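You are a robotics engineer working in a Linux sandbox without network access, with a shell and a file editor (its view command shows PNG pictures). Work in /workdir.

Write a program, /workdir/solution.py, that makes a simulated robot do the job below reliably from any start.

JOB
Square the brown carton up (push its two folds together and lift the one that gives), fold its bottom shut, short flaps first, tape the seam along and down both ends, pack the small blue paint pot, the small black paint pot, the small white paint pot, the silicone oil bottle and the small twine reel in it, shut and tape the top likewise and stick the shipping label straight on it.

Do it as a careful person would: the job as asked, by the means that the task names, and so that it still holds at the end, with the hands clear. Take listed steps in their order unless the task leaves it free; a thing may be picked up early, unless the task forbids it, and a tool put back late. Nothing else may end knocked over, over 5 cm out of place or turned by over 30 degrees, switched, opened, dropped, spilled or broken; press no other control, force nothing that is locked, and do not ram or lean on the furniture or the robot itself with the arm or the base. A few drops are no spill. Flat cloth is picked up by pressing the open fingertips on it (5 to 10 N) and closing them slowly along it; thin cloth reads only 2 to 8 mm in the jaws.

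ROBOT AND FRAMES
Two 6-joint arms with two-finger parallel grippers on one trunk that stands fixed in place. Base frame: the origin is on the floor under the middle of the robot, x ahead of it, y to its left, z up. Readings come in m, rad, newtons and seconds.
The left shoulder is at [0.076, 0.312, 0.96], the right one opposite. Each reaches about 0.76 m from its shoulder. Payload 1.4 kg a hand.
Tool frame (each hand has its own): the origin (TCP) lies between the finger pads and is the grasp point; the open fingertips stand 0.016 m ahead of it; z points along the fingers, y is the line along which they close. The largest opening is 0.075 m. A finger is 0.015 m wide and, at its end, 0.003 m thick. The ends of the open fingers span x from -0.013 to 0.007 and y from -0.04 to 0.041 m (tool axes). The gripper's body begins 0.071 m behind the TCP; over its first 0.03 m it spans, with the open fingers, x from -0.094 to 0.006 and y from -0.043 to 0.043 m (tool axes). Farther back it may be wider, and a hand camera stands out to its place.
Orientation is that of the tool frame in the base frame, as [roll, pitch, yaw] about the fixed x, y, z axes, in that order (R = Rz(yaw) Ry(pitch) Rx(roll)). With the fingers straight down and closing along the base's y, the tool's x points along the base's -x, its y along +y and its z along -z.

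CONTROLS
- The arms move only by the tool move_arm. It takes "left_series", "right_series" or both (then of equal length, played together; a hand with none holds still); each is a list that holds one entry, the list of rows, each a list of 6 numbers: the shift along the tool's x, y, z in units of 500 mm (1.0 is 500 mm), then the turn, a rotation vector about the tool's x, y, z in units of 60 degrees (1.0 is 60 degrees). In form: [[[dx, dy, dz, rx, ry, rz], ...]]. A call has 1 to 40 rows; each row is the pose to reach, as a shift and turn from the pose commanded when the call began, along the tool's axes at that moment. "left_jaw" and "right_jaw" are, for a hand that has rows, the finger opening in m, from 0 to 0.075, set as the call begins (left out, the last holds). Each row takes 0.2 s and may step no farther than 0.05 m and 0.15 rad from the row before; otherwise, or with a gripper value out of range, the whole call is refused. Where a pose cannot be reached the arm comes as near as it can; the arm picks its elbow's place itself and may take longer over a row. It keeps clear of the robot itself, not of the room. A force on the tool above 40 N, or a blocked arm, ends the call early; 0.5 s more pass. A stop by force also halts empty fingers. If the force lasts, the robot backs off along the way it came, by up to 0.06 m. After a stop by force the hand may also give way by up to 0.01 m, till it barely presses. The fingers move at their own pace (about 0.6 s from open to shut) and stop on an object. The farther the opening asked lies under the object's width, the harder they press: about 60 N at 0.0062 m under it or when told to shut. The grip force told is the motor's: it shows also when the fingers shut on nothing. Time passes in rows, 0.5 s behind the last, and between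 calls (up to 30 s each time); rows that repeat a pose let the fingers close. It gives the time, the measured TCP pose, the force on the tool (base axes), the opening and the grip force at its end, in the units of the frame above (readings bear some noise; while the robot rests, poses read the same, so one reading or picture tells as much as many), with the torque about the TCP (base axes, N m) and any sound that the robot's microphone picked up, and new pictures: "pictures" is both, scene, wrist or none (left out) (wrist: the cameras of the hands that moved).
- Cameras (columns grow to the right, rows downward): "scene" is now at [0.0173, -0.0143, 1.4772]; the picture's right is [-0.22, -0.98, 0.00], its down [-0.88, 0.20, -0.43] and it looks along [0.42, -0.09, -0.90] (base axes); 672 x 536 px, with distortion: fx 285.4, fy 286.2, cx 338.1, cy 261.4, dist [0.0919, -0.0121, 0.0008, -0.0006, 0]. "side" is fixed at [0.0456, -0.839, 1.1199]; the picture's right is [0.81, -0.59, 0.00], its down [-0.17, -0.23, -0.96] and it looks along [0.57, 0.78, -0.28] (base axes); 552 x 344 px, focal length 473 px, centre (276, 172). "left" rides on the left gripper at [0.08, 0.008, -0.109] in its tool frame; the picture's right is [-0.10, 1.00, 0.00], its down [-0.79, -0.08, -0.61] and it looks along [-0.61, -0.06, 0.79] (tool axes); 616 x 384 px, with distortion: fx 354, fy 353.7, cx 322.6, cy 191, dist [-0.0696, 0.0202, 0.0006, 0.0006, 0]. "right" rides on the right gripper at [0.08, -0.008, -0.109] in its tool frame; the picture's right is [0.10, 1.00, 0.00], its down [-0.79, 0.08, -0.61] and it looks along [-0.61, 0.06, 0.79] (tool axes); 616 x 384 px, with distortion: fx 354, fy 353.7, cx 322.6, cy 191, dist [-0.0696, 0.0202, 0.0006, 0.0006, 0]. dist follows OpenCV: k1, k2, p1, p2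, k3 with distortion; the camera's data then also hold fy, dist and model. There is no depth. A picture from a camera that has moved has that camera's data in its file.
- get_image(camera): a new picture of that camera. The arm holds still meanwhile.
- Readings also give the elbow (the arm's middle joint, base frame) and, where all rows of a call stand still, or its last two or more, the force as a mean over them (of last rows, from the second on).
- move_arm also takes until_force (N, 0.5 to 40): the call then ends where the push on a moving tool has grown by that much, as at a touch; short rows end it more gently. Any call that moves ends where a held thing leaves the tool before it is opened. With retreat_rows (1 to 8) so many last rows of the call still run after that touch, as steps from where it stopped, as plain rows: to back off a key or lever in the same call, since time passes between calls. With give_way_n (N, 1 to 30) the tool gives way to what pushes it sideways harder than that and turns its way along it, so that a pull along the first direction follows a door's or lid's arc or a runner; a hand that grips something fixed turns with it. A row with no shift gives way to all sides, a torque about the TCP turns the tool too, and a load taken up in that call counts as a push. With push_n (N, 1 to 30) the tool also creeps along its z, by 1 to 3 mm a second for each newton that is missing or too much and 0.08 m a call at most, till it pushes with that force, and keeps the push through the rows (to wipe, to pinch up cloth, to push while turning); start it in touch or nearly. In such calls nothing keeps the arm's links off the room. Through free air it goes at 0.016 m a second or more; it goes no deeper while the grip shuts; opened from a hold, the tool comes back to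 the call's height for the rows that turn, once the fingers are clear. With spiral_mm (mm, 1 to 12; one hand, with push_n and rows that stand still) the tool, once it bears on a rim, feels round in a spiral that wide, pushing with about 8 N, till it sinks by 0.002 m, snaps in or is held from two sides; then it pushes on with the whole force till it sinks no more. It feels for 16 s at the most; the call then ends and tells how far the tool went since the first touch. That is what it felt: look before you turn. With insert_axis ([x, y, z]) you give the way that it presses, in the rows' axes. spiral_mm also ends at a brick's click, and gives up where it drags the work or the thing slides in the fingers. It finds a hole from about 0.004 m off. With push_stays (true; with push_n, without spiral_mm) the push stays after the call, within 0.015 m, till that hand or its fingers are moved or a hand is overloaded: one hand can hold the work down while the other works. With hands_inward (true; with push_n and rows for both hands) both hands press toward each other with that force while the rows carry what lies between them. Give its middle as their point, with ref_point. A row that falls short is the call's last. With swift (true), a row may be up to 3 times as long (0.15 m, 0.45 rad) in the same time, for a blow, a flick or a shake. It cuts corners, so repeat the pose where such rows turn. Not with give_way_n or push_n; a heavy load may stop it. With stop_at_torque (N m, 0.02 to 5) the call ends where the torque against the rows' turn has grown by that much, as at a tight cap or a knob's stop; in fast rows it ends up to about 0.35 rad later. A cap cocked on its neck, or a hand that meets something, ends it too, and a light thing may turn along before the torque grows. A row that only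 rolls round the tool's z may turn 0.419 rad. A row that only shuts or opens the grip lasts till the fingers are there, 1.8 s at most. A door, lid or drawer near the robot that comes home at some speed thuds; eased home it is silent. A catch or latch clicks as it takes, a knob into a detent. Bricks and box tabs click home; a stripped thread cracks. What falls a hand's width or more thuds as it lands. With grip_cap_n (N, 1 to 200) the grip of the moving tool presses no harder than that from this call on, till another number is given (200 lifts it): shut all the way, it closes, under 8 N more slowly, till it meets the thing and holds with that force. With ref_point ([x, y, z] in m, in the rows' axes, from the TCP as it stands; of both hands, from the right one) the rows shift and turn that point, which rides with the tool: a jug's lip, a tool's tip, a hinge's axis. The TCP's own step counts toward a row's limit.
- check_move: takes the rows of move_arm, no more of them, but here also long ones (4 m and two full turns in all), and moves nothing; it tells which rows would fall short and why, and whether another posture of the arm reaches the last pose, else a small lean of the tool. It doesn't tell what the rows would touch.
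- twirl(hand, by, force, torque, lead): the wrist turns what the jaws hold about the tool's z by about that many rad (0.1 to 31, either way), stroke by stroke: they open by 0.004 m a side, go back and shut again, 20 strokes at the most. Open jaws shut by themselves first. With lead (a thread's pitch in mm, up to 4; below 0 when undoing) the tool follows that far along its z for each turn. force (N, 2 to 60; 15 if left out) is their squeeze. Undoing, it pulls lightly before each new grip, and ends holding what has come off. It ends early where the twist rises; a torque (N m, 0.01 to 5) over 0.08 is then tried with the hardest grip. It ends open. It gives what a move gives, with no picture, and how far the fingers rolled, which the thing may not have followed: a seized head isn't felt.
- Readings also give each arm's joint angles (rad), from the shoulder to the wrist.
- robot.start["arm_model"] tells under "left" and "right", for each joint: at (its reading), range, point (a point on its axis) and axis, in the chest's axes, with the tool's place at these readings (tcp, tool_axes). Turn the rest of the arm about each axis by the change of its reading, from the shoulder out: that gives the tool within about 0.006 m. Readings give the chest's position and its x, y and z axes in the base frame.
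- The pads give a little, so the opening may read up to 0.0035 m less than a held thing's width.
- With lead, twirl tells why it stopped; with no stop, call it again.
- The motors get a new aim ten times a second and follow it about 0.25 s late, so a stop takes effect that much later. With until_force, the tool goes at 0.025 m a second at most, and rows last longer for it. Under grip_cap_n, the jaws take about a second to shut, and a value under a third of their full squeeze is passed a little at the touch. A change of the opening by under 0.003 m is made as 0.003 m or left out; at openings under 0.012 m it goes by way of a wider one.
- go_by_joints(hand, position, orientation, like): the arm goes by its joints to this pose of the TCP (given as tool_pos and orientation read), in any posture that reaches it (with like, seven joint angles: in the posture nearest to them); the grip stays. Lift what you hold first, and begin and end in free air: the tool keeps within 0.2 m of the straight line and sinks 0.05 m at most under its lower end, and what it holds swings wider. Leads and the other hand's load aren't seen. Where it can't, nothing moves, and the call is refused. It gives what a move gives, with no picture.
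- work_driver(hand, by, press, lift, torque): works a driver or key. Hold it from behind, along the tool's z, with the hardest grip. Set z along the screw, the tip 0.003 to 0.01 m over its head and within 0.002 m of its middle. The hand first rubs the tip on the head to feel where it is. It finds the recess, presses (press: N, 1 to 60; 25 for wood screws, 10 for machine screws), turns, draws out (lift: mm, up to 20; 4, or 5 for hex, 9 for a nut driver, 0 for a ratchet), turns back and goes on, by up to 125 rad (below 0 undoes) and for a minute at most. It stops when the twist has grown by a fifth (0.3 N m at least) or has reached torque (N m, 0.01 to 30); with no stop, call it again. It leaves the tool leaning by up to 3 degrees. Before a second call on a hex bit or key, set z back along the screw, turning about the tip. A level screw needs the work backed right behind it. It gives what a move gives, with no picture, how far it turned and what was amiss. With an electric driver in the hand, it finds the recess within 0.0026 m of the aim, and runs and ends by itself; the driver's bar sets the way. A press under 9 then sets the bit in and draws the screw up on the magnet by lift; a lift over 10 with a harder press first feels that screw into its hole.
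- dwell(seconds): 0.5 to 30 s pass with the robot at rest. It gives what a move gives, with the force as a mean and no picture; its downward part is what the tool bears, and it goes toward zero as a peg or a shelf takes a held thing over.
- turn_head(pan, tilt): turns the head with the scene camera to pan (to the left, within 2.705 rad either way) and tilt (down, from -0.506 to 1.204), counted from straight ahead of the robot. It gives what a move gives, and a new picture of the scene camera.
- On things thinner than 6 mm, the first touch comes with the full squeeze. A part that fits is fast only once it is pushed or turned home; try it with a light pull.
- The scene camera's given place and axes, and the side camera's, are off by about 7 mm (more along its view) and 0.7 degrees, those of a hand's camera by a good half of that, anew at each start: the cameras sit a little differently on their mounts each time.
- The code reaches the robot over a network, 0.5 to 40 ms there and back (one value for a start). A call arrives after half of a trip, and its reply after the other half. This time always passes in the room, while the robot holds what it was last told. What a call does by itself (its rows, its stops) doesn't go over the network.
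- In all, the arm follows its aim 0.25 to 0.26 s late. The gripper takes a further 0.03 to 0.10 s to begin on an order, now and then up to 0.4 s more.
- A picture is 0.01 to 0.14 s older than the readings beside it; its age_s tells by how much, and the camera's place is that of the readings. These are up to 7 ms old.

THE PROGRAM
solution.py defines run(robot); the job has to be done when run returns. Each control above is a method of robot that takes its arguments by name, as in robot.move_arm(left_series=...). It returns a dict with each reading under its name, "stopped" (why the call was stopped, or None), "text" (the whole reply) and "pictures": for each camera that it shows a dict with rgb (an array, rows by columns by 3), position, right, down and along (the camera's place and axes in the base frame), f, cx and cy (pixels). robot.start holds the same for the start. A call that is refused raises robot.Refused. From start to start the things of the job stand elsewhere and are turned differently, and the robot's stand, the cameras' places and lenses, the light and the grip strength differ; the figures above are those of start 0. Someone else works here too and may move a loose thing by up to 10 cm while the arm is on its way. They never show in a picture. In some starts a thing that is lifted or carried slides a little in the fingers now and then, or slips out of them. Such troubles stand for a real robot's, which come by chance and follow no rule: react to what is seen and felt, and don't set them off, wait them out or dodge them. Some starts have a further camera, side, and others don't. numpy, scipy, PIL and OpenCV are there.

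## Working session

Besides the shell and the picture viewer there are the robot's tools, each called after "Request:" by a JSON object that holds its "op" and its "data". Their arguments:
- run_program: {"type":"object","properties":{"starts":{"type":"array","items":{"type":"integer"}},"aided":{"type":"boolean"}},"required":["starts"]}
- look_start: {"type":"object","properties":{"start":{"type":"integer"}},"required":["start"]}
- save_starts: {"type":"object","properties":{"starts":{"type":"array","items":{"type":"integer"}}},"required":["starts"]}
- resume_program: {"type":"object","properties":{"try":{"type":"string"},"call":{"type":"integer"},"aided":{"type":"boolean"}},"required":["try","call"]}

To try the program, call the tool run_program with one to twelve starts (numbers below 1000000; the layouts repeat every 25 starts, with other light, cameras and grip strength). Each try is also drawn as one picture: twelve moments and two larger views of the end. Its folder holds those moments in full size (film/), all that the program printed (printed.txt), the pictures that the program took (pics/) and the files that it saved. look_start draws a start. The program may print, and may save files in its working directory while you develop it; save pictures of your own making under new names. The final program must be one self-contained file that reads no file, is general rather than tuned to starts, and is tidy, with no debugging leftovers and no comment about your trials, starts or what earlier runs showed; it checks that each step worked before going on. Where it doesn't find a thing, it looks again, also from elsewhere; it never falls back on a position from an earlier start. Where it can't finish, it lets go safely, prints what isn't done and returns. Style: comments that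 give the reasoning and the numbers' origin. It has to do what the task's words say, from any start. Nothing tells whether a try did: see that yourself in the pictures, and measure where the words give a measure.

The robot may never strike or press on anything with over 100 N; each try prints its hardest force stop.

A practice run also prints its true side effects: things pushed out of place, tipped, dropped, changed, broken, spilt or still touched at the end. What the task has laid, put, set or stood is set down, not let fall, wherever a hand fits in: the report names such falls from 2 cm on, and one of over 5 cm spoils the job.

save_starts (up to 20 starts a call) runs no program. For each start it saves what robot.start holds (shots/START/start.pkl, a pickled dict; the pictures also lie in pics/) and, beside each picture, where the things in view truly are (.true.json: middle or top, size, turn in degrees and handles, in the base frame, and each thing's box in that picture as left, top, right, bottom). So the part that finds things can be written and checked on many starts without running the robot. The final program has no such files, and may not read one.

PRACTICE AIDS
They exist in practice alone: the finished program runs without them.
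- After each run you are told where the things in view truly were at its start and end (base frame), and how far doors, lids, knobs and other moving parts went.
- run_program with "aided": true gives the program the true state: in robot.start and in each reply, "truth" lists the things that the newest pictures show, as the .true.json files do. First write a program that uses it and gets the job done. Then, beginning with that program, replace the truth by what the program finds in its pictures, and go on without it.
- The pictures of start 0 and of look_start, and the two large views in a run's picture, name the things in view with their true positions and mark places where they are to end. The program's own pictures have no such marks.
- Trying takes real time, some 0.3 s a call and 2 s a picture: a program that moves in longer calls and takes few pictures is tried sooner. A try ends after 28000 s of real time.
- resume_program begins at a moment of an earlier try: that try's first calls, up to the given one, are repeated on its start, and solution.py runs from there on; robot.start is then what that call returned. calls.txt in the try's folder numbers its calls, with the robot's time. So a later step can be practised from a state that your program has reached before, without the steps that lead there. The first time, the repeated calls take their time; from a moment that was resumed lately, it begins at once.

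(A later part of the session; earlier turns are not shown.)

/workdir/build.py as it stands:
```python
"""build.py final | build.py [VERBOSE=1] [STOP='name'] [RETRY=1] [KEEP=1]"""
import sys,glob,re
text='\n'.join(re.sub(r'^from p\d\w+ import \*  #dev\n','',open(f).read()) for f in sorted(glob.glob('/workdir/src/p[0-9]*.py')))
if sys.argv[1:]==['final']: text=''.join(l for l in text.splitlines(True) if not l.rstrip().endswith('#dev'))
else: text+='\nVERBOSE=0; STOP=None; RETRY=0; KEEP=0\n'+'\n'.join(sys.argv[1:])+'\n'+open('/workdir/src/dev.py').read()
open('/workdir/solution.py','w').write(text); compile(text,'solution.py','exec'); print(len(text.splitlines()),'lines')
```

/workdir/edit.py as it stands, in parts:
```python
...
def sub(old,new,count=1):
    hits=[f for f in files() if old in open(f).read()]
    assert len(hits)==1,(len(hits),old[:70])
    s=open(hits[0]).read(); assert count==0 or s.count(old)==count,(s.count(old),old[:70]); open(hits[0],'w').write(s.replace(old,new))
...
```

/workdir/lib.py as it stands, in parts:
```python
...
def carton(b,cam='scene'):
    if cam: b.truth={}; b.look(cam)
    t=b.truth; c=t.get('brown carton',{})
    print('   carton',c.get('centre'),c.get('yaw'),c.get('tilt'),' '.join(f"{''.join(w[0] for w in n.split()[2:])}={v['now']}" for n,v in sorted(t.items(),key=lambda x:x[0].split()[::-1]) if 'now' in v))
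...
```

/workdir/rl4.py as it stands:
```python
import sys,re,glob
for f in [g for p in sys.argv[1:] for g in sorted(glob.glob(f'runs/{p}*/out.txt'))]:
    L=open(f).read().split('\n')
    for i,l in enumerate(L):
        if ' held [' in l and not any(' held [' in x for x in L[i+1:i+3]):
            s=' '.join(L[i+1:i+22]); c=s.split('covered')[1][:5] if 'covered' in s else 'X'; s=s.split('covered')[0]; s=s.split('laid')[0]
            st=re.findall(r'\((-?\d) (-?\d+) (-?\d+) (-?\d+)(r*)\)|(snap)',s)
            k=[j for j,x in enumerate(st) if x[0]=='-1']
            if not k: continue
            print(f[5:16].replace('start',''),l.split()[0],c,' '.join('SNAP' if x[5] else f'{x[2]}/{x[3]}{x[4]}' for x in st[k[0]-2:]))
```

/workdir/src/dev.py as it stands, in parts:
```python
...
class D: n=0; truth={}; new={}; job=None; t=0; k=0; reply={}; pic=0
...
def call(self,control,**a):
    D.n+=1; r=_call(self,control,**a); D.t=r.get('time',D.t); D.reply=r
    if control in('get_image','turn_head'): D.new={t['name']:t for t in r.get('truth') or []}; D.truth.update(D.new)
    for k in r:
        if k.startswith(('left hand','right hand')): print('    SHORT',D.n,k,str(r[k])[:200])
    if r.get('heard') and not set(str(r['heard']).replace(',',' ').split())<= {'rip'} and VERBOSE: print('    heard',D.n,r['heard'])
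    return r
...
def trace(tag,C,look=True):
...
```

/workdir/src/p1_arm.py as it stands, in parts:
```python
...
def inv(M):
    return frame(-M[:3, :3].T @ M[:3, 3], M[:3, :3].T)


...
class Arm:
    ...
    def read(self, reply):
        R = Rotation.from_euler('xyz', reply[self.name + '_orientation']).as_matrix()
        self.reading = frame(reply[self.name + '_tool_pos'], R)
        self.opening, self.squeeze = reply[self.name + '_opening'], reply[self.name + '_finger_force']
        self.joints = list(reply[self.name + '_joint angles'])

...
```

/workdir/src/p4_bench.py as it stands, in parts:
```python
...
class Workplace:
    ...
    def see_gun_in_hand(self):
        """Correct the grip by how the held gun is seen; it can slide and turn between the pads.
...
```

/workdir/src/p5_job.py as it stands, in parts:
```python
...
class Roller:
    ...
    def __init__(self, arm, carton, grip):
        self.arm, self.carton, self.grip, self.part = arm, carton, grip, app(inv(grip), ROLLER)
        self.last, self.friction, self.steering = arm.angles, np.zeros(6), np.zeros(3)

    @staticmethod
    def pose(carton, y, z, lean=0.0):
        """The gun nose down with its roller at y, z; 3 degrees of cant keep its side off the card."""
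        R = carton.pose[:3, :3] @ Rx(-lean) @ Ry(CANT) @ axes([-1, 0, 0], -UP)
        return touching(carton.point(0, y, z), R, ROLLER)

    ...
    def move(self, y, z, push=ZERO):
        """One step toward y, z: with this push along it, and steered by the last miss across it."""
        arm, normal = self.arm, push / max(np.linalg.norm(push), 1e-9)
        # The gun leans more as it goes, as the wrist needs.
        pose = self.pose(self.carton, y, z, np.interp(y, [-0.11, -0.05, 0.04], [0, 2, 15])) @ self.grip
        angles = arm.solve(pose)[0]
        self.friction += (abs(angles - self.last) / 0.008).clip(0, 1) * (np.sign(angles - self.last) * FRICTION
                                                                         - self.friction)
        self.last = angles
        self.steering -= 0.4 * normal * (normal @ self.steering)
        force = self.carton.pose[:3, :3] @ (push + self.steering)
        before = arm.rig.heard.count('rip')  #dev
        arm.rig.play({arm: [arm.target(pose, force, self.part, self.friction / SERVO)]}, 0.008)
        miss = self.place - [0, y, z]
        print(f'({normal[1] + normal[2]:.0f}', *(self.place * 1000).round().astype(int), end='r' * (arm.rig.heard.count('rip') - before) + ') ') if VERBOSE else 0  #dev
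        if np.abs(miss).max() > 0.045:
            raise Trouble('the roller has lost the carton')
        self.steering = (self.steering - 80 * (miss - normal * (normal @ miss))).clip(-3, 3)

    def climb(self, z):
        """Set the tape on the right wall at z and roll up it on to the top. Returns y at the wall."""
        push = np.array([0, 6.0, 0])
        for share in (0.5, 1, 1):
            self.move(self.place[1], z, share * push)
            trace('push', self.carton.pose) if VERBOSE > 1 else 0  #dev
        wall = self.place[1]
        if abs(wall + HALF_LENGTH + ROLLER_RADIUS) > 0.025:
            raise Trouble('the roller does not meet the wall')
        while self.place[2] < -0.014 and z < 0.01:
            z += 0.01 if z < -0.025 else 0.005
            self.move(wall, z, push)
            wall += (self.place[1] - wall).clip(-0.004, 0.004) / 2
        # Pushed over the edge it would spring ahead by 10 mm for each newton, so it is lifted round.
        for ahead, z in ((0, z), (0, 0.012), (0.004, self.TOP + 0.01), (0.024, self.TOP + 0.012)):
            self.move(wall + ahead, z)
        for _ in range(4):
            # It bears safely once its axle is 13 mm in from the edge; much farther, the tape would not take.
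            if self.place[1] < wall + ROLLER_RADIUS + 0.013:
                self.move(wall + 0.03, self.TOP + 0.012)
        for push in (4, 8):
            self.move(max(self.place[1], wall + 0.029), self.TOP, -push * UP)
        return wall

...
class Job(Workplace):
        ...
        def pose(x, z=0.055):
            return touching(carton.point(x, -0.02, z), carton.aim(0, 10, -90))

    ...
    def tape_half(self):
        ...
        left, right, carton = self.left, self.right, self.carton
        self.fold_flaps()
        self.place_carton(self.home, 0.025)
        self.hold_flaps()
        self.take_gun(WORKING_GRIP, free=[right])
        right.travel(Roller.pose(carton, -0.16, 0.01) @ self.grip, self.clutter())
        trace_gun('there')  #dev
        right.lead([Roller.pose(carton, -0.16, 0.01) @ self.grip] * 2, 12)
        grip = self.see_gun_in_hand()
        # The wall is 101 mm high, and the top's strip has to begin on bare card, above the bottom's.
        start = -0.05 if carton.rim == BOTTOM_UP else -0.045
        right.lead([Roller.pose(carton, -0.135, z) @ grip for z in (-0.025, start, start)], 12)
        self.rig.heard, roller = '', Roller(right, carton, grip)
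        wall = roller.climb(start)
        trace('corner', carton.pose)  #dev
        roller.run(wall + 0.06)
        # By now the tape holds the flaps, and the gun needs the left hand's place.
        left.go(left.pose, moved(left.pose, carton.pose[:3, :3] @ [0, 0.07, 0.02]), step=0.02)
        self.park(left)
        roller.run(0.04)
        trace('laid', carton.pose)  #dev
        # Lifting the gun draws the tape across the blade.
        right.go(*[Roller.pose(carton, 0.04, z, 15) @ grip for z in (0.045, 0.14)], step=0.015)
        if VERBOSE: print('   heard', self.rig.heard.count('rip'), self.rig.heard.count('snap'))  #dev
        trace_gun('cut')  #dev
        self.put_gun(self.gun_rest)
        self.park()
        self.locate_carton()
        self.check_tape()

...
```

```bash
cd /workdir && python build.py VERBOSE=1 PUSH=8 CANT=0 "STOP=('turn the carton round for the rest of the bottom seam',)" && grep -n "ROLLER\|^def gun\|GUN_" src/p3_things.py | head -30 && sed -n '/^def gun/,/^$/p' src/p3_things.py && sed -n '/def see_gun_in_hand/,/def put_gun/p' src/p4_bench.py
```

```text
2628 lines
65:GUN_HEIGHT, GUN_WEIGHT, GUN_MIDDLE = 0.029, 3.7, np.array([0.115, 0.012, 0])
66:ROLL, ROLLER, ROLLER_RADIUS = np.array([0.13, 0.027, 0]), np.array([0.234, -0.032, 0]), 0.012
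67:GUN_BALLS = np.array([(-0.04, 0, 0, 0.025), (0, 0, 0, 0.025), (0.04, 0, 0, 0.025), (*ROLL, 0.058),
70:             (np.r_[drum(0.012, -0.026, 0.026, ROLLER), drum(0.012, -0.026, 0.026, [0.18, 0, 0])], None),
    def see_gun_in_hand(self):
        """Correct the grip by how the held gun is seen; it can slide and turn between the pads.

        The head sees the arm's own error too. Returns a grip that makes up for that, for use near here.
        """
        pictures = [self.eye.scene(), self.eye.take('right')]
        tool, (head, hand) = self.right.pose, [picture.pose for picture in pictures]
        shifts = cuboid(*[np.arange(-0.012, 0.013, 0.003)] * 2, [0])

        def held(grip):
            return gun(tool @ inv(grip))

        def fitted(grip):
            pictures[0].pose = head
            shift = pictures[0].best_shift(held(grip), shifts)[0]
            pictures[0].pose = moved(head, -shift)
            # The pads' normal is the tool's y, so it slides along x and z and turns about y.
            x, _, share = fit(pictures, lambda x: held(grip @ twist(x[:6])),
                              [0.008, 0.001, 0.004, 0.015, 0.06, 0.015, 0.004, 0.004, 0.004],
                              (0.016, 0.01, 0.006, 0.004), lambda x: [moved(head, -shift - x[6:]), hand])
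            print('   droop', np.degrees(turn_between(self.grip, grip)).round(), 'arm', ((shift + x[6:]) * 1000).round()); check_held(x[:6], share, pictures, tool @ inv(grip @ twist(x[:6])), tool @ inv(self.grip))  #dev
            return share, grip @ twist(x[:6]), shift + x[6:]

        # Its weight turns it by 2.5 degrees in the pads. Another angle has to fit clearly better.
        best = max((self.grip @ frame(R=Ry(droop)) for droop in range(-24, 25, 4)),
                   key=lambda grip: pictures[0].best_shift(held(grip), shifts)[1]
                   + pictures[1].best_shift(held(grip), ZERO[None])[1])
        usual, other = fitted(self.grip @ frame([0, 0, 0.002], Ry(2.5))), fitted(best)
        share, grip, shift = other if other[0] > usual[0] + 0.06 else usual
        if share < 0.4:
            raise Trouble('the gun is not as expected in the hand')
        self.hold_gun(grip)
        return grip @ inv(moved(tool, shift)) @ tool

    def put_gun(self, place):
```

Request:
{"op": "resume_program", "data": {"try": "123_start78", "call": 276, "aided": true}}

```text
start 78: the program ran to its end; ended at 566 s after 94 calls; force stops 0; side effects: none; picture: runs/125_start78/film.png
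truly, at the start (base frame, m): brown carton middle [0.37, -0.211, 0.742], turned -87.0 degrees; small blue paint pot middle [0.431, 0.11, 0.776], turned -114.0 degrees; brown carton inside top [0.326, -0.213, 0.821], turned -87.0 degrees; small black paint pot middle [0.41, 0.035, 0.776], turned -106.0 degrees; small white paint pot middle [0.389, -0.04, 0.776], turned -98.0 degrees; silicone oil bottle middle [0.345, 0.1, 0.783], turned -106.0 degrees; small twine reel middle [0.321, 0.013, 0.772], turned 74.0 degrees; shipping label middle [0.535, -0.023, 0.815], turned -99.0 degrees; brown carton left bottom flap middle [0.283, -0.188, 0.748], turned to 0.0 degrees (shut 90.0, open 0.0); brown carton left wall middle [0.369, -0.183, 0.748], turned to 2.0 degrees (shut 90.0, open 0.0); brown carton front bottom flap middle [0.28, -0.216, 0.742], turned to 0.0 degrees (shut 90.0, open 0.0); brown carton left top flap middle [0.455, -0.179, 0.748], turned to 0.0 degrees (shut 90.0, open 0.0); brown carton back bottom flap middle [0.289, -0.37, 0.751], turned to 0.0 degrees (shut 90.0, open 0.0); brown carton back wall middle [0.379, -0.365, 0.751], turned to 178.0 degrees (shut 90.0, open 0.0); brown carton front top flap middle [0.46, -0.206, 0.742], turned to 0.0 degrees (shut 90.0, open 0.0); brown carton right bottom flap middle [0.294, -0.398, 0.744], turned to -0.0 degrees (shut 90.0, open 0.0)
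truly, at the end (base frame, m): brown carton middle [0.398, -0.228, 0.869], turned -87.0 degrees; small blue paint pot middle [0.431, 0.11, 0.776], turned -114.0 degrees; brown carton inside top [0.478, -0.224, 0.914], turned -87.0 degrees; small black paint pot middle [0.41, 0.035, 0.776], turned -106.0 degrees; small white paint pot middle [0.389, -0.04, 0.776], turned -98.0 degrees; silicone oil bottle middle [0.345, 0.1, 0.783], turned -106.0 degrees; small twine reel middle [0.321, 0.013, 0.772], turned 74.0 degrees; shipping label middle [0.535, -0.023, 0.815], turned -99.0 degrees; red tape gun middle [0.313, -0.735, 0.769], turned 1.0 degrees
truly, parts that move: brown carton left bottom flap turns from 90 (shut) to 0 (open) degrees: 0 at the start, 0 to 97.2 on the way, 97.1 at the end; brown carton left wall turns from 90 (shut) to 0 (open) degrees: 2 at the start, 2 to 87.7 on the way, 87.6 at the end; brown carton front bottom flap turns from 90 (shut) to 0 (open) degrees: 0 at the start, 0 to 90.5 on the way, 90.5 at the end; brown carton left top flap turns from 90 (shut) to 0 (open) degrees: 0 at the start, 0 to 0 on the way, -0 at the end; brown carton back bottom flap turns from 90 (shut) to 0 (open) degrees: 0 at the start, 0 to 90.5 on the way, 90.1 at the end; brown carton back wall turns from 90 (shut) to 0 (open) degrees: 178 at the start, 92.3 to 178 on the way, 92.4 at the end; brown carton front top flap turns from 90 (shut) to 0 (open) degrees: 0 at the start, 0 to 4.6 on the way, 1.7 at the end; brown carton right bottom flap turns from 90 (shut) to 0 (open) degrees: -0 at the start, -0 to 96.4 on the way, 96.4 at the end
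```

```bash
cd /workdir && python rl4.py 125 | cut -c1-260; sed -n 60,80p src/p3_things.py; grep -n "WORKING_GRIP" src/*.py | head; grep -n "there\|droop\|held " runs/125_start78/out.txt | cut -c1-300; sed -n '/def trace_gun/,/^def /p' src/dev.py
```

```text
125_78 326  0.24 -110/27 -102/29 -102/12 -105/14 -102/14 -94/15 -75/15 -51/15 -44/15 -35/16 SNAP -17/17 0/17 12/18 27/18r 39/19
def flat_carton(M):
    return card(lying_plates(M, 2))


# The tape gun lies on its side. Its frame is in the middle of the handle, x toward the head.
GUN_HEIGHT, GUN_WEIGHT, GUN_MIDDLE = 0.029, 3.7, np.array([0.115, 0.012, 0])
ROLL, ROLLER, ROLLER_RADIUS = np.array([0.13, 0.027, 0]), np.array([0.234, -0.032, 0]), 0.012
GUN_BALLS = np.array([(-0.04, 0, 0, 0.025), (0, 0, 0, 0.025), (0.04, 0, 0, 0.025), (*ROLL, 0.058),
                      (0.17, 0, 0, 0.035), (0.225, -0.025, 0, 0.032)])
gun = rigid([(cuboid((-0.06, 0.07), (-0.011, 0.011), (-0.0135, 0.0135)), 'red'),
             (np.r_[drum(0.012, -0.026, 0.026, ROLLER), drum(0.012, -0.026, 0.026, [0.18, 0, 0])], None),
             (drum(0.053, -0.0245, 0.0245, ROLL), 'tape'), (drum(0.0355, 0.023, 0.024, ROLL), 'red')])

# The label lies on its feeder. Their frame is in the label's middle, x away from its free end.
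LABEL_HEIGHT, LABEL = 0.075, cuboid((-0.057, 0.057), (-0.038, 0.038), (0, 0.0001))
FEEDER = cuboid((-0.028, 0.084), (-0.06, 0.06), (-LABEL_HEIGHT, -0.001))
label = rigid([(LABEL, 'white')])
feeder = rigid([(FEEDER, 'black'), (LABEL, 'white')])


class Item:
src/p4_bench.py:17:WORKING_GRIP = frame([0.048, 0, -0.005], axes(Ry(-15) @ -UP, [1, 0, 0]))
src/p4_bench.py:391:        picture, grips = self.eye.scene(), (self.plain_grip(self.gun), WORKING_GRIP)
src/p5_job.py:570:        self.take_gun(WORKING_GRIP, free=[right])
15:    308 held 39 l [  2.  71. 190.] o44 F[ 0.  1. 12.] r [ 54. -56. 181.] o0 F[2. 0. 7.]
19:   droop [0. 3. 0.] arm [  1. -11.   1.]
20:   326 held [-1. -0.  1.] [-0.1 -0.1 -0.1] 0.71 roller moved [ 4.  0. -1.] ('e', array([ 2.,  1., -9.]), array([ 0., -0., -9.]))
21:   droop [0. 0. 0.] arm [  0. -10.   1.]
22:   326 held [-1.  0.  1.] [-0.   1.1  0. ] 0.66 roller moved [ 2. -0. -1.] ('e', array([ 5.,  1., -9.]), array([ 1., -1., -9.]))
def trace_gun(tag):
    if VERBOSE<2: return
    j=D.job; j.rig.call('get_image',camera='scene'); v=D.new.get('red tape gun')
    if not v: j.rig.call('get_image',camera='right'); v=D.new.get('red tape gun')
    if v:
        G=inv(j.right.pose@inv(j.grip)); a,b=app(G,v['handles'][0]),app(G,v['centre']); print('   gun',D.n,tag,(a*1000).round(),(b*1000).round(),'droop',round(np.degrees(np.arctan2(a[2]-b[2],0.093)),1),'o',round(j.right.opening*1000,1),'N',j.right.squeeze,'t',round(D.t))
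```

```bash
cd /workdir && sed -n 12,40p runs/125_start78/out.txt | cut -c1-700; grep -n -A12 " 314 held" runs/120_start28/out.txt | cut -c1-700 | tail -12; tail -60 runs/125_start78/calls.txt | cut -c1-150 | head -50
```

```text
    298 bar r [ 67. -56. 191.] o0 F[3. 2. 8.]
   300 SURE carton [ 0.465 -0.226] 1 [88. 78. 95. 78. 95.] 0.72 0.60 2.3 e [-7.  2.] bb=75 fb=74 lb=97 rb=96 lw=88
   300 see carton [ 0.466 -0.227] 0 [88. 78. 95. 78. 95.] 0.83 0.60 2.0 e [-6.  1.] bb=75 fb=74 lb=97 rb=96 lw=88
    308 held 39 l [  2.  71. 190.] o44 F[ 0.  1. 12.] r [ 54. -56. 181.] o0 F[2. 0. 7.]
   311 see carton [ 0.471 -0.228] 0 [89. 90. 90. 90. 90.] 0.97 0.78 1.0 e [-3. -0.] bb=90 fb=90 lb=97 rb=96 ft=5 lw=88
   312 see tape gun [ 0.215 -0.745] -1 1.00 0.77 1.8 e  
   314 see tape gun [ 0.221 -0.751] 1 0.94 0.90 0.3 e [-1. -2.  0.] 0 
   droop [0. 3. 0.] arm [  1. -11.   1.]
   326 held [-1. -0.  1.] [-0.1 -0.1 -0.1] 0.71 roller moved [ 4.  0. -1.] ('e', array([ 2.,  1., -9.]), array([ 0., -0., -9.]))
   droop [0. 0. 0.] arm [  0. -10.   1.]
   326 held [-1.  0.  1.] [-0.   1.1  0. ] 0.66 roller moved [ 2. -0. -1.] ('e', array([ 5.,  1., -9.]), array([ 1., -1., -9.]))
(1 -2 -130 -56) (1 -1 -134 -55) (1 -2 -134 -55) (1 0 -133 -45r) (1 2 -133 -32) (1 3 -133 -22r) (1 3 -133 -18) (1 3 -133 -11) (0 2 -129 -8) (0 4 -132 14) (0 2 -128 25) (0 1 -110 27) (0 2 -102 29) (-1 -7 -102 12) (-1 -4 -105 14)     344 corner l [  2.  73. 190.] o44 F[ 1.  1. 11.] r [  18. -117.  376.] o22 F[1. 0. 5.]
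(-1 -1 -102 14) (-1 0 -94 15) (-1 -1 -75 15) (-1 -1 -51 15) (-1 -1 -44 15) (-1 1 -35 16)     heard 353 snap
(-1 1 -17 17) (-1 2 0 17) (-1 3 12 18) (-1 3 27 18r) (-1 3 39 19)     357 laid r [ 19.  73. 379.] o22 F[-0. -2.  6.]
    heard 358 snap
   heard 3 2
   366 see carton [ 0.472 -0.227] 2 [88. 90. 90. 88. 90.] 0.94 0.86 0.7 e  
   end 185 [-0.016 -0.107  0.116] [ 0.032 -0.107  0.172] [ 0.008 -0.107  0.144]
   covered 0.24
   covered 0.08
Could not tape the first half of the bottom seam: the tape does not cover the seam.
FAILED 370 ['tape_half:2069', 'check_tape:2084']
GAVE UP
126-(1 -2 -129 -53) (1 -2 -130 -54r) (1 -2 -131 -54) (1 2 -130 -41r) (1 3 -130 -31) (1 2 -131 -22r) (1 2 -130 -17) (1 2 -130 -11) (0 1 -127 -6) (0 1 -128 13) (0 -1 -128 25) (0 -3 -109 25) (0 -2 -102 26) (-1 -11 -102 9) (-1 -6 -102 12)     332 corner l [  3.  66. 191.] o44 F[ 1.  2. 11.] r [  17. -126.  373.] o22 F[ 0. -1.  5.]
127-(-1 -2 -100 12) (-1 -1 -89 12) (-1 3 -69 12r) (-1 5 -51 13r) (-1 5 -39 13r) (-1 3 -30 14) (-1 3 -17 15r) (-1 2 0 15r) (-1 1 13 15r) (-1 0 25 16) (-1 0 39 16r)     345 laid r [ 19.  64. 377.] o22 F[-1. -2.  4.]
128-    heard 346 snap
129-   heard 10 1
130-   354 see carton [ 0.47  -0.217] -3 [88. 90. 90. 90. 90.] 0.89 0.80 0.6 e  
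131-   end 189 [-0.02  -0.107  0.116] [ 0.028 -0.107  0.172] [ 0.004 -0.107  0.144]
132-   covered 1.0
133-== 358 t540 (526s) turn the carton round for the rest of the bottom seam
134-   ck 358
135-   359 see carton [ 0.47  -0.217] -3 [88. 90. 90. 91. 90.] 0.89 0.80 0.6 e  
136-   360 see carton [ 0.47  -0.217] -3 [88. 90. 90. 91. 90.] 0.89 0.80 0.6 e  
137-   363 see carton [ 0.472 -0.218] -2 [88. 90. 90. 91. 90.] 0.92 0.57 1.0 e [-4. -1.] bb=90 fb=90 lb=98 rb=99 ft=2 lw=88
311 474.6 s get_image
312 474.7 s get_image
313 477.8 s move_arm
314 477.8 s get_image
315 479.2 s move_arm
316 480.1 s move_arm
317 481.0 s move_arm
318 481.7 s move_arm
319 482.5 s move_arm
320 484.2 s move_arm
321 486.7 s move_arm
322 493.1 s move_arm
323 493.9 s move_arm
324 494.6 s move_arm
325 494.6 s get_image
326 494.6 s get_image
327 496.7 s move_arm
328 497.7 s move_arm
329 498.4 s move_arm
330 499.9 s move_arm
331 501.2 s move_arm
332 502.0 s move_arm
333 503.1 s move_arm
334 504.0 s move_arm
335 504.9 s move_arm
336 505.7 s move_arm
337 506.4 s move_arm
338 508.3 s move_arm
339 509.4 s move_arm
340 510.4 s move_arm
341 511.5 s move_arm
342 512.2 s move_arm
343 514.4 s move_arm
344 516.1 s move_arm
345 517.0 s move_arm
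346 518.1 s move_arm
347 519.2 s move_arm
348 521.6 s move_arm
349 526.8 s move_arm
350 528.0 s move_arm
351 528.9 s move_arm
352 530.0 s move_arm
353 531.3 s move_arm
354 532.5 s move_arm
355 533.6 s move_arm
356 534.7 s move_arm
357 535.8 s move_arm
358 539.5 s move_arm
359 546.8 s move_arm
360 548.1 s move_arm
```

```bash
cd /workdir && cat > /tmp/e.py <<'E'
from edit import *
sub("""        self.last, self.friction, self.steering = arm.angles, np.zeros(6), np.zeros(3)
""","""        self.last, self.friction, self.steering, self.lean = arm.angles, np.zeros(6), np.zeros(3), 0.0
""")
sub("""        pose = self.pose(self.carton, y, z, np.interp(y, [-0.11, -0.05, 0.04], [0, 2, 15])) @ self.grip
""","""        pose = self.pose(self.carton, y, z, max(self.lean, np.interp(y, [-0.05, 0.04], [0, 15]))) @ self.grip
""")
sub("""        for ahead, z in ((0, z), (0, 0.012), (0.004, self.TOP + 0.01), (0.024, self.TOP + 0.012)):
            self.move(wall + ahead, z)
""","""        for ahead, z, self.lean in ((0, z, 0), (0, 0.012, 0), (0.004, self.TOP + 0.01, LEAN / 2), (0.024, self.TOP + 0.012, LEAN)):
            self.move(wall + ahead, z)
""")
E
PYTHONPATH=. python /tmp/e.py && python build.py VERBOSE=1 PUSH=8 CANT=0 LEAN=10 "STOP=('turn the carton round for the rest of the bottom seam',)"
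```

```text
2629 lines
```

Request:
{"op": "resume_program", "data": {"try": "123_start78", "call": 276, "aided": true}}

```text
start 78: the program ran to its end; ended at 565 s after 94 calls; force stops 0; side effects: none; picture: runs/126_start78/film.png
truly, at the start (base frame, m): brown carton middle [0.37, -0.211, 0.742], turned -87.0 degrees; small blue paint pot middle [0.431, 0.11, 0.776], turned -114.0 degrees; brown carton inside top [0.326, -0.213, 0.821], turned -87.0 degrees; small black paint pot middle [0.41, 0.035, 0.776], turned -106.0 degrees; small white paint pot middle [0.389, -0.04, 0.776], turned -98.0 degrees; silicone oil bottle middle [0.345, 0.1, 0.783], turned -106.0 degrees; small twine reel middle [0.321, 0.013, 0.772], turned 74.0 degrees; shipping label middle [0.535, -0.023, 0.815], turned -99.0 degrees; brown carton left bottom flap middle [0.283, -0.188, 0.748], turned to 0.0 degrees (shut 90.0, open 0.0); brown carton left wall middle [0.369, -0.183, 0.748], turned to 2.0 degrees (shut 90.0, open 0.0); brown carton front bottom flap middle [0.28, -0.216, 0.742], turned to 0.0 degrees (shut 90.0, open 0.0); brown carton left top flap middle [0.455, -0.179, 0.748], turned to 0.0 degrees (shut 90.0, open 0.0); brown carton back bottom flap middle [0.289, -0.37, 0.751], turned to 0.0 degrees (shut 90.0, open 0.0); brown carton back wall middle [0.379, -0.365, 0.751], turned to 178.0 degrees (shut 90.0, open 0.0); brown carton front top flap middle [0.46, -0.206, 0.742], turned to 0.0 degrees (shut 90.0, open 0.0); brown carton right bottom flap middle [0.294, -0.398, 0.744], turned to -0.0 degrees (shut 90.0, open 0.0)
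truly, at the end (base frame, m): brown carton middle [0.398, -0.231, 0.869], turned -86.0 degrees; small blue paint pot middle [0.431, 0.11, 0.776], turned -114.0 degrees; brown carton inside top [0.477, -0.226, 0.914], turned -86.0 degrees; small black paint pot middle [0.41, 0.035, 0.776], turned -106.0 degrees; small white paint pot middle [0.389, -0.04, 0.776], turned -98.0 degrees; silicone oil bottle middle [0.345, 0.1, 0.783], turned -106.0 degrees; small twine reel middle [0.321, 0.013, 0.772], turned 74.0 degrees; shipping label middle [0.535, -0.023, 0.815], turned -99.0 degrees; red tape gun middle [0.313, -0.733, 0.769], turned 1.0 degrees
truly, parts that move: brown carton left bottom flap turns from 90 (shut) to 0 (open) degrees: 0 at the start, 0 to 97.2 on the way, 97.1 at the end; brown carton left wall turns from 90 (shut) to 0 (open) degrees: 2 at the start, 2 to 87.8 on the way, 87.7 at the end; brown carton front bottom flap turns from 90 (shut) to 0 (open) degrees: 0 at the start, 0 to 90.5 on the way, 90.5 at the end; brown carton left top flap turns from 90 (shut) to 0 (open) degrees: 0 at the start, 0 to 0 on the way, -0 at the end; brown carton back bottom flap turns from 90 (shut) to 0 (open) degrees: 0 at the start, 0 to 90.5 on the way, 90.1 at the end; brown carton back wall turns from 90 (shut) to 0 (open) degrees: 178 at the start, 92.2 to 178 on the way, 92.3 at the end; brown carton front top flap turns from 90 (shut) to 0 (open) degrees: 0 at the start, 0 to 3.9 on the way, 1.6 at the end; brown carton right bottom flap turns from 90 (shut) to 0 (open) degrees: -0 at the start, -0 to 96.4 on the way, 96.4 at the end
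```

```bash
cd /workdir && python rl4.py 126 | cut -c1-260; sed -n 19,40p runs/126_start78/out.txt | cut -c1-400
```

```text
126_78 326  0.49 -111/29 -104/28 -106/14 -107/17 -104/17 -91/17 -75/17 -58/17 -42/17 -29/17 SNAP -11/18r -3/18 14/19r 23/19 40/20r
   326 held [-0. -0.  1.] [-0.1  0.1 -0.1] 0.71 roller moved [5. 1. 0.] ('e', array([ 1.,  0., -9.]), array([ 0.,  0., -9.]))
   droop [0. 0. 0.] arm [  1. -12.   0.]
   326 held [-0. -0.  1.] [ 0.   1.4 -0.2] 0.65 roller moved [4. 1. 0.] ('e', array([ 5.,  0., -9.]), array([ 2.,  1., -9.]))
(1 -1 -131 -55) (1 0 -134 -55) (1 -1 -134 -56) (1 -2 -134 -46r) (1 1 -134 -33) (1 1 -134 -21r) (1 2 -133 -18) (1 3 -133 -11) (0 4 -129 -6) (0 4 -131 15) (0 1 -131 25) (0 1 -111 29) (0 0 -104 28) (-1 -5 -106 14) (-1 -2 -107 17)     344 corner l [ -0.  72. 190.] o44 F[ 0.  1. 11.] r [ 18. -87. 377.] o22 F[0. 1. 6.]
(-1 -2 -104 17) (-1 -2 -91 17) (-1 -2 -75 17) (-1 -1 -58 17) (-1 1 -42 17) (-1 2 -29 17)     heard 353 snap, rip
(-1 4 -11 18r) (-1 5 -3 18) (-1 3 14 19r) (-1 2 23 19) (-1 1 40 20r)     357 laid r [ 19.  74. 379.] o22 F[ 0. -1.  6.]
    heard 358 snap
   heard 5 2
   366 see carton [ 0.472 -0.229] 3 [88. 90. 90. 90. 90.] 0.95 0.84 0.6 e  
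   end 182 [-0.076 -0.107  0.068] [ 0.028 -0.107  0.172] [ 0.004 -0.107  0.144]
   covered 0.49
   covered 0.3
Could not tape the first half of the bottom seam: the tape does not cover the seam.
FAILED 370 ['tape_half:2069', 'check_tape:2084']
GAVE UP
```

```bash
cd /workdir && cat > rl5.py <<'E'
import sys,re,glob
rows=[]
for f in [g for p in sys.argv[1:] for g in sorted(glob.glob(f'runs/{p}*/out.txt'))]:
    L=open(f).read().split('\n')
    for i,l in enumerate(L):
        if ' held [' in l and not any(' held [' in x for x in L[i+1:i+3]):
            s=' '.join(L[i+1:i+22]); c=s.split('covered')[1][:5] if 'covered' in s else 'X'; s=s.split('covered')[0]; s=s.split('laid')[0]
            st=re.findall(r'\((-?\d) (-?\d+) (-?\d+) (-?\d+)(r*)\)|(snap)',s)
            k=[j for j,x in enumerate(st) if x[0]=='-1']; w=[j for j,x in enumerate(st) if x[0]=='1']
            if not k or c=='X' or not w: continue
            w=[j for j in w if j<k[0]]; wall=int(st[w[-1]][2]); ok=not any(x[5] for x in st)
            top=int(st[k[0]+1][3])
            rows.append((ok,f[5:16].replace('start','')+' '+l.split()[0]+f' W{wall} T{top} '+' '.join('SNAP' if x[5] else f'{int(x[2])-wall}/{int(x[3])}{x[4]}' for x in st[w[-1]-3:w[-1]+2])+' | '+' '.join('SNAP' if x[5] else f'{int(x[2])-wall}/{int(x[3])}{x[4]}' for x in st[k[0]-1:k[0]+5])))
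for ok in (False,True):
    print('OK' if ok else 'BAD')
    for o,r in rows:
        if o==ok: print(r)
E
python rl5.py 120 123 124 125 126
```

```text
BAD
120_27 936 W-126 T22 0/-27r 0/-21 0/-16 0/-11r 3/-7 | 22/32 22/20r 19/22 24/23 56/23r 60/22
120_45 426 W-126 T18 0/-30 0/-20 0/-16r 0/-12 0/-10 | 23/23 26/16 26/18 29/19 48/19 62/19
120_59 386 W-127 T21 -1/-21 -1/-19 0/-13r 0/-7 -3/-4 | 22/26 25/18r 24/21 29/21 45/22 63/22
120_70 347 W-126 T18 -1/-26 0/-21 0/-17r 0/-11 0/-9 | 24/24 26/16 27/18 27/19 47/19r 62/19
120_70 422 W-127 T19 -1/-21 0/-17r 0/-12 0/-6 0/-4 | 22/23 25/16r 25/19 29/20 46/20 61/20
120_70 498 W-125 T27 0/-21 -1/-18 0/-13 0/-5r 1/-4 | 24/24 24/23r 24/27 33/27 41/27 61/27
123_35 329 W-136 T11 -1/-31r -1/-21r 0/-16 0/-10 2/-7 | 32/27 51/8 56/11 59/11 67/12 76/12
123_43 319 W-125 T23 0/-31 -1/-23 -1/-18 0/-14r 3/-10 | 33/25 51/19r 52/23 57/23r 67/22 82/23
123_43 393 W-127 T22 0/-28 0/-23 0/-20 0/-14r 4/-10 | 27/31 45/19rr 46/22 58/22r 69/22 85/22
123_59 377 W-133 T16 0/-30r 0/-21r 0/-16 0/-11 2/-5 | 31/25 48/13 49/16 52/17 62/18 SNAP
123_59 468 W-133 T15 -1/-32 0/-20r 0/-16 0/-13 2/-7 | 32/28 45/12 47/15 54/16 69/16 SNAP
123_59 543 W-131 T18 -1/-31 -1/-20r -1/-16 0/-11 1/-9 | 32/28 44/14 46/18 53/18 64/18 83/18
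123_59 618 W-131 T17 0/-31 0/-21r 0/-17 0/-12 3/-9 | 33/29 47/14 48/17 53/18 67/18 82/18
123_59 693 W-132 T15 0/-31r 0/-22r 0/-16 0/-10 2/-6 | 33/28 46/12 47/15 53/16 69/16 80/17
123_78 329 W-134 T16 -1/-54 0/-34r 0/-19 0/-15 4/-10 | 33/24 49/12 52/16 53/16 61/17 82/17
123_78 428 W-133 T16 -1/-32r -1/-21r -1/-17 0/-10 3/-2 | 31/27 47/12 49/16 51/16 61/17 79/17
123_78 503 W-133 T15 -1/-34 -1/-20r -1/-17 0/-10 5/-6 | 26/28 45/12 47/15 54/16 64/16 80/17
123_78 577 W-131 T17 -1/-30 -1/-21 0/-17r 0/-12 4/-7 | 31/27 49/14 50/17 51/18 62/18 80/18
123_84 862 W-124 T25 0/-29r 0/-23 0/-18 0/-12r 2/-10 | 26/29 42/21r 45/25 54/24r 56/25 69/25
123_84 965 W-127 T23 0/-24 0/-22 0/-17 0/-13r 2/-13 | 28/30 47/20r 50/23 55/23 66/23r 83/23
124_78 329 W-133 T16 -1/-48r 0/-35r 0/-20r 0/-14 3/-11 | 30/27 30/13 29/16 30/16 40/17 58/17
125_78 326 W-133 T14 0/-32 0/-22r 0/-18 0/-11 4/-8 | 31/29 31/12 28/14 31/14 39/15 58/15
126_78 326 W-133 T17 -1/-33 -1/-21r 0/-18 0/-11 4/-6 | 29/28 27/14 26/17 29/17 42/17 58/17
OK
120_26 408 W-124 T21 -1/-21 -1/-17 0/-12r 0/-5 1/-1 | 24/29 22/18r 19/21 20/22 43/22r 63/22r
120_26 500 W-124 T21 -1/-22 -1/-18 0/-13r 0/-7 1/1 | 27/28 24/18r 22/21 26/21 39/21r 60/22r
120_26 940 W-127 T20 0/-26r 0/-20 0/-16r 0/-10 3/-7 | 30/26 29/17r 28/20 33/19r 43/20 60/20r
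120_26 1047 W-128 T20 0/-26r 0/-20 0/-16 0/-11r 4/-8 | 30/23 29/17r 27/20 33/20 42/20r 61/20r
120_27 334 W-124 T20 -3/-33r -2/-20 -1/-17 0/-11r 3/-7 | 30/26 30/18r 27/20 33/20 43/20r 62/20r
120_27 427 W-122 T20 -2/-35 -1/-21r -1/-16 0/-11r 3/-5 | 28/28 27/18r 25/20 30/20r 42/20 61/20r
120_27 844 W-124 T20 0/-27r 0/-21 0/-15r 0/-9 2/-9 | 29/29 28/18r 25/20 34/20r 43/20 58/20r
120_28 314 W-130 T12 0/-31 -1/-22r 0/-17 0/-11 3/-6 | 28/26 28/9 28/12 30/12 41/12 61/12r
120_28 406 W-128 T13 0/-32r 0/-20r 0/-14 0/-10 4/-6 | 22/26 22/11 21/13 23/14 52/14r 59/14
120_28 802 W-131 T15 -1/-27 0/-21 0/-17r 0/-10 4/-9 | 30/26 30/13r 29/15 31/15 44/15r 59/16r
120_28 906 W-132 T14 0/-28 0/-23 1/-14r 0/-11 3/-9 | 30/28 32/12r 32/14 33/14 45/14r 58/14r
120_34 377 W-131 T14 0/-31r -1/-20r 0/-16 0/-11 1/-6 | 22/33 27/12r 26/14 31/15 44/15r 60/16r
120_34 469 W-133 T14 0/-31 0/-21r 0/-14 0/-10 2/-6 | 23/27 26/11r 26/14 33/14 45/15r 60/15r
120_34 955 W-134 T15 0/-26 0/-22 0/-15r 0/-9 3/-8 | 30/26 32/13r 32/15 35/15r 45/16 59/16r
120_34 1060 W-132 T15 0/-31r -1/-21 0/-14r 0/-9 1/-8 | 24/30 28/13 28/15r 32/15 45/15r 59/15r
120_35 293 W-130 T13 -4/-32 -4/-20r -3/-15 0/-3r 4/5 | 27/27 26/10 27/13 30/14 42/14r 60/14
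120_35 506 W-133 T14 -1/-32r 0/-21r 0/-16 0/-11 1/-5 | 29/26 29/11r 27/14 31/14 43/15r 61/15r
120_44 365 W-133 T10 -2/-34r -1/-20r -1/-16 0/-5 4/-3r | 29/27 34/8 32/10 37/10 50/11r 67/11r
120_44 458 W-132 T16 -1/-34 0/-19r 0/-14 0/-10 3/-7 | 27/28 32/14r 31/16 33/16r 43/16 61/16r
120_45 519 W-134 T12 -1/-28r 0/-20r 0/-14 0/-11 3/-6 | 29/28 30/9r 31/12 34/12 45/13r 62/13
120_45 624 W-133 T14 -1/-35r -1/-19r -1/-15 0/-10 4/-6 | 27/29 30/11r 32/14 40/14r 55/14r 71/15r
120_53 333 W-135 T12 0/-36 0/-20r 0/-16 0/-11 3/-6 | 28/29 32/10 31/12 34/12 44/13r 57/13
120_53 439 W-135 T11 0/-31r 0/-19r 0/-14 0/-9 2/2r | 28/26 30/9 29/11 33/12r 43/12 60/13r
120_53 811 W-135 T11 0/-27 0/-22r 0/-16 0/-12 3/-9 | 22/26 24/7 24/11 30/11r 43/12 62/12r
120_53 904 W-136 T10 1/-27r 1/-22 1/-15 0/-11 1/-3 | 23/29 27/7r 26/10 31/11 44/12r 61/12r
120_59 466 W-129 T16 -1/-21 -1/-16r -1/-12 0/-4 2/-1 | 28/27 30/14r 29/16 31/17 45/17r 58/17r
120_61 294 W-128 T18 -1/-31 -1/-21 -1/-18r 0/-12 -2/-8 | 24/23 25/14r 25/18 26/18 43/19r 60/19
120_61 386 W-129 T16 -1/-31r -1/-21r 0/-17 0/-12 0/-5 | 27/25 29/12r 29/16 30/17 41/18r 60/18r
120_61 772 W-128 T18 0/-34r 0/-22 0/-15r 0/-12 3/-9 | 30/24 31/15r 32/18 35/18 42/18r 60/19r
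120_61 848 W-129 T17 0/-27 0/-21r 0/-16 0/-11 2/-9 | 27/22 29/14r 30/17 33/18 46/18r 58/18r
120_61 942 W-131 T17 0/-21r 0/-18 0/-13 0/-8 1/-5 | 24/25 28/13r 29/17 31/17 43/18r 62/18
123_27 309 W-128 T18 -1/-31r -1/-23 0/-17 0/-11r 3/-4 | 35/26 52/17r 54/18 56/18r 65/18 81/19r
123_27 401 W-125 T20 -2/-45r -1/-30 -1/-20 0/-14r 2/-11 | 26/29 44/17r 45/20 49/19r 57/20 74/20r
123_27 830 W-125 T19 -1/-28r 0/-22 0/-15r 0/-12 4/-9 | 35/23 49/17r 50/19r 57/19 68/19r 86/19r
123_27 920 W-129 T17 -1/-37r -1/-26 0/-20 0/-14r 3/-13 | 33/26 50/15r 51/17 55/17r 66/17 79/17r
123_35 429 W-135 T10 -2/-35r -1/-19 -2/-16 0/-7 4/4r | 30/25 49/7 54/10 59/11 67/12r 82/12
123_43 477 W-129 T20 0/-29r 0/-21 0/-18 0/-12r 4/-11 | 34/25 52/17r 54/20 59/20r 67/20 85/21r
123_43 567 W-127 T22 -1/-32 -1/-21 0/-16 0/-12r 5/-9 | 34/24 51/19r 53/22 59/22 69/22 85/22r
123_43 980 W-131 T19 -1/-40 0/-29r 0/-21 0/-12r 3/-11 | 32/26 46/16r 48/19 55/19r 67/19 79/19
123_43 1083 W-130 T21 0/-26r 0/-22 0/-17 0/-11r 4/-9 | 33/26 48/18r 48/21 56/21r 67/21 81/21r
123_44 873 W-130 T15 -1/-35r -1/-24 -1/-16r 0/-10 3/-6 | 32/29 50/14r 52/15 54/16 63/16r 78/16r
123_67 901 W-125 T23 0/-32 0/-20 0/-16 0/-10r 2/-7 | 33/29 48/20r 50/23 59/22r 70/22 83/22r
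123_67 1004 W-125 T22 0/-31 -1/-21 0/-15 0/-11r 3/-7 | 32/28 45/19r 48/22 54/22r 68/22r 82/22
123_67 1427 W-127 T22 1/-27r 1/-21 1/-16 0/-10r 4/-10 | 34/25 49/19r 51/22r 59/22 68/22r 82/22
123_67 1530 W-126 T23 -1/-41 -1/-32r 0/-20 0/-14r 2/-13 | 33/25 48/19r 50/23 57/22r 68/22 82/22r
123_70 337 W-133 T14 -1/-29 0/-20r 0/-17 0/-12 2/-10 | 34/25 48/11 49/14r 54/14 67/15r 81/16
123_70 439 W-120 T13 0/-44r 0/-33 0/-21r 0/-15 1/-14 | 33/28 47/11r 49/13 52/14r 63/15 83/15r
123_70 834 W-128 T15 0/-28 0/-23 0/-16r 0/-12 4/-11 | 34/23 48/13r 52/15 54/16r 65/17 81/17r
123_70 939 W-134 T15 0/-30r 0/-23 0/-16r 0/-10 2/-9 | 27/30 45/12 47/15r 56/16 68/16r 84/16r
123_84 350 W-125 T25 0/-34r 0/-21 0/-16 0/-12 0/-4r | 33/26 46/23r 48/25 59/25r 72/25 82/25r
123_84 452 W-127 T23 0/-46 0/-36r 0/-19r 0/-14 1/-6r | 33/25 47/20r 50/23 58/23r 71/23r 84/23
123_95 439 W-124 T25 -1/-27 0/-19 0/-18 0/-11r 2/-12 | 32/25 42/22r 44/25 52/25 55/25 71/25r
123_95 542 W-124 T24 -1/-24 -1/-18 0/-16 0/-13r 0/-9 | 26/22 41/21r 43/24 51/24 54/24r 71/24r
123_95 939 W-129 T23 -1/-28r 0/-20 0/-17 0/-10r 3/-9 | 33/25 46/20r 50/23 58/22r 68/23 86/23r
123_95 1030 W-131 T21 -1/-46 -1/-32r 0/-21 0/-13r 3/-13 | 32/27 46/18r 50/21 57/21 68/21r 82/22r
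```

```bash
cd /workdir && cat >> src/dev.py <<'E'
def true_cant(tag):
    if not CANTS: return
    j=D.job; j.rig.call('get_image',camera='scene'); v=D.new.get('red tape gun')
    if not v: j.rig.call('get_image',camera='right'); v=D.new.get('red tape gun')
    if v:
        d=j.carton.pose[:3,:3].T@(np.array(v['centre'])-v['handles'][0]); print('   cant',D.n,tag,round(np.degrees(np.arctan2(-d[0],-d[2])),1),(d*1000).round(),'read',round(np.degrees(np.arcsin(-(j.carton.pose[:3,:3].T@(j.right.pose@inv(j.grip))[:3,0])[0])),1),np.round(j.right.angles,2))
E
sed -i 's/KEEP=0\\n/KEEP=0; CANTS=0\\n/' build.py && cat > /tmp/e.py <<'E'
from edit import *
sub("""        trace('corner', carton.pose)  #dev
""","""        trace('corner', carton.pose); true_cant('corner')  #dev
""")
sub("""        trace('laid', carton.pose)  #dev
""","""        trace('laid', carton.pose); true_cant('laid')  #dev
""")
sub("""        grip = self.see_gun_in_hand()
""","""        grip = self.see_gun_in_hand()
        true_cant('free')  #dev
""")
E
PYTHONPATH=. python /tmp/e.py && python build.py VERBOSE=1 CANTS=1 PUSH=8 CANT=4 LEAN=0 "STOP=('turn the carton round for the rest of the bottom seam',)"; tail -20 src/dev.py | cut -c1-200
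```

```text
_send=Rig.send
def send(self,rows,jaw,options):
    r=_send(self,rows,jaw,options)
    for a,Q in rows.items():
        T=Posture(a.side,Q[-1]).tools[0]; d=apart(T,a.reading); e=Q[-1]-angles_for(a.side,a.reading)[0]
        if d>0.1 or r and 'blocked' in r: print(f'    DEV {D.n} {a.name} {d*1000:.0f}mm {np.degrees(np.linalg.norm(turn_between(T,a.reading))):.0f}deg',e.round(2),len(Q),'STOP' if r else '')
    return r
Rig.send=send
def trace_gun(tag):
    if VERBOSE<2: return
    j=D.job; j.rig.call('get_image',camera='scene'); v=D.new.get('red tape gun')
    if not v: j.rig.call('get_image',camera='right'); v=D.new.get('red tape gun')
    if v:
        G=inv(j.right.pose@inv(j.grip)); a,b=app(G,v['handles'][0]),app(G,v['centre']); print('   gun',D.n,tag,(a*1000).round(),(b*1000).round(),'droop',round(np.degrees(np.arctan2(a[2]-b[2],0.093)),1
def true_cant(tag):
    if not CANTS: return
    j=D.job; j.rig.call('get_image',camera='scene'); v=D.new.get('red tape gun')
    if not v: j.rig.call('get_image',camera='right'); v=D.new.get('red tape gun')
    if v:
        d=j.carton.pose[:3,:3].T@(np.array(v['centre'])-v['handles'][0]); print('   cant',D.n,tag,round(np.degrees(np.arctan2(-d[0],-d[2])),1),(d*1000).round(),'read',round(np.degrees(np.arcsin(-(j.caTraceback (most recent call last):
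  File "/tmp/e.py", line 5, in <module>
    sub("""        trace('laid', carton.pose)  #dev
    ~~~^^^^^^^^^^^^^^^^^^^^^^^^^^^^^^^^^^^^^^^^^^^^
    ""","""        trace('laid', carton.pose); true_cant('laid')  #dev
    ^^^^^^^^^^^^^^^^^^^^^^^^^^^^^^^^^^^^^^^^^^^^^^^^^^^^^^^^^^^^^^^^^^
    """)
    ^^^^
  File "/workdir/edit.py", line 7, in sub
    s=open(hits[0]).read(); assert count==0 or s.count(old)==count,(s.count(old),old[:70]); open(hits[0],'w').write(s.replace(old,new))
                                   ^^^^^^^^^^^^^^^^^^^^^^^^^^^^^^^
AssertionError: (2, "        trace('laid', carton.pose)  #dev\n")
```

Request:
{"op": "resume_program", "data": {"try": "123_start78", "call": 276, "aided": true}}

```text
start 78: the program ran to its end; ended at 564 s after 94 calls; force stops 0; side effects: none; picture: runs/127_start78/film.png
truly, at the start (base frame, m): brown carton middle [0.37, -0.211, 0.742], turned -87.0 degrees; small blue paint pot middle [0.431, 0.11, 0.776], turned -114.0 degrees; brown carton inside top [0.326, -0.213, 0.821], turned -87.0 degrees; small black paint pot middle [0.41, 0.035, 0.776], turned -106.0 degrees; small white paint pot middle [0.389, -0.04, 0.776], turned -98.0 degrees; silicone oil bottle middle [0.345, 0.1, 0.783], turned -106.0 degrees; small twine reel middle [0.321, 0.013, 0.772], turned 74.0 degrees; shipping label middle [0.535, -0.023, 0.815], turned -99.0 degrees; brown carton left bottom flap middle [0.283, -0.188, 0.748], turned to 0.0 degrees (shut 90.0, open 0.0); brown carton left wall middle [0.369, -0.183, 0.748], turned to 2.0 degrees (shut 90.0, open 0.0); brown carton front bottom flap middle [0.28, -0.216, 0.742], turned to 0.0 degrees (shut 90.0, open 0.0); brown carton left top flap middle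 [0.455, -0.179, 0.748], turned to 0.0 degrees (shut 90.0, open 0.0); brown carton back bottom flap middle [0.289, -0.37, 0.751], turned to 0.0 degrees (shut 90.0, open 0.0); brown carton back wall middle [0.379, -0.365, 0.751], turned to 178.0 degrees (shut 90.0, open 0.0); brown carton front top flap middle [0.46, -0.206, 0.742], turned to 0.0 degrees (shut 90.0, open 0.0); brown carton right bottom flap middle [0.294, -0.398, 0.744], turned to -0.0 degrees (shut 90.0, open 0.0)
truly, at the end (base frame, m): brown carton middle [0.403, -0.224, 0.869], turned -88.0 degrees; small blue paint pot middle [0.431, 0.11, 0.776], turned -114.0 degrees; brown carton inside top [0.482, -0.222, 0.914], turned -88.0 degrees; small black paint pot middle [0.41, 0.035, 0.776], turned -106.0 degrees; small white paint pot middle [0.389, -0.04, 0.776], turned -98.0 degrees; silicone oil bottle middle [0.345, 0.1, 0.783], turned -106.0 degrees; small twine reel middle [0.321, 0.013, 0.772], turned 74.0 degrees; shipping label middle [0.535, -0.023, 0.815], turned -99.0 degrees; red tape gun middle [0.313, -0.732, 0.769], turned 1.0 degrees
truly, parts that move: brown carton left bottom flap turns from 90 (shut) to 0 (open) degrees: 0 at the start, 0 to 97.2 on the way, 97.1 at the end; brown carton left wall turns from 90 (shut) to 0 (open) degrees: 2 at the start, 2 to 87.7 on the way, 87.5 at the end; brown carton front bottom flap turns from 90 (shut) to 0 (open) degrees: 0 at the start, 0 to 90.5 on the way, 53.4 at the end; brown carton left top flap turns from 90 (shut) to 0 (open) degrees: 0 at the start, 0 to 0 on the way, -0 at the end; brown carton back bottom flap turns from 90 (shut) to 0 (open) degrees: 0 at the start, 0 to 90.5 on the way, 53 at the end; brown carton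 back wall turns from 90 (shut) to 0 (open) degrees: 178 at the start, 92.3 to 178 on the way, 92.5 at the end; brown carton front top flap turns from 90 (shut) to 0 (open) degrees: 0 at the start, 0 to 4.3 on the way, 1 at the end; brown carton right bottom flap turns from 90 (shut) to 0 (open) degrees: -0 at the start, -0 to 96.4 on the way, 96.4 at the end
```

```bash
cd /workdir && python rl5.py 127 | cut -c1-260; sed -n 19,40p runs/127_start78/out.txt | cut -c1-400
```

```text
BAD
127_78 326 W-133 T16 -1/-33r -1/-20r -1/-18 0/-11 4/-6 | 28/28 26/14 26/16 29/17 42/17 59/17
OK
   326 held [-2. -0.  1.] [-0. -0. -0.] 0.71 roller moved [ 5.  0. -1.] ('e', array([ 2., -0., -9.]), array([ 0., -1., -9.]))
   droop [0. 0. 0.] arm [  1. -10.   1.]
   326 held [-2.  0.  2.] [0.  1.3 0.1] 0.65 roller moved [ 2. -0. -1.] ('e', array([ 4., -0., -9.]), array([ 1., -1., -9.]))
(1 -2 -131 -55) (1 -1 -134 -55) (1 -1 -135 -55) (1 -1 -134 -46r) (1 1 -134 -33r) (1 3 -134 -20r) (1 3 -134 -18) (1 3 -133 -11) (0 3 -129 -6) (0 4 -130 16) (0 -1 -132 23) (0 0 -109 30) (0 -1 -105 28) (-1 -5 -107 14) (-1 -2 -107 16)     344 corner l [  2.  74. 190.] o44 F[ 0.  0. 11.] r [ 19. -87. 378.] o22 F[0. 1. 7.]
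(-1 -2 -104 17) (-1 -2 -91 17) (-1 -1 -74 17) (-1 -1 -58 17) (-1 -1 -50 17) (-1 -1 -30 17)     heard 353 snap
(-1 0 -15 16) (-1 -1 -1 17) (-1 -1 14 17) (-1 -1 24 17) (-1 -1 40 18)     357 laid r [ 17.  75. 378.] o22 F[-1. -2.  7.]
   heard 3 1
   366 see carton [ 0.478 -0.226] 1 [88. 90. 90. 89. 90.] 0.86 0.85 0.6 e  
   end 200 [-0.076 -0.107  0.   ] [ 0.028 -0.107  0.172] [ 0.004 -0.107  0.144]
   covered 0.28
   covered 0.0
Could not tape the first half of the bottom seam: the tape does not cover the seam.
FAILED 370 ['tape_half:2069', 'check_tape:2084']
GAVE UP
```

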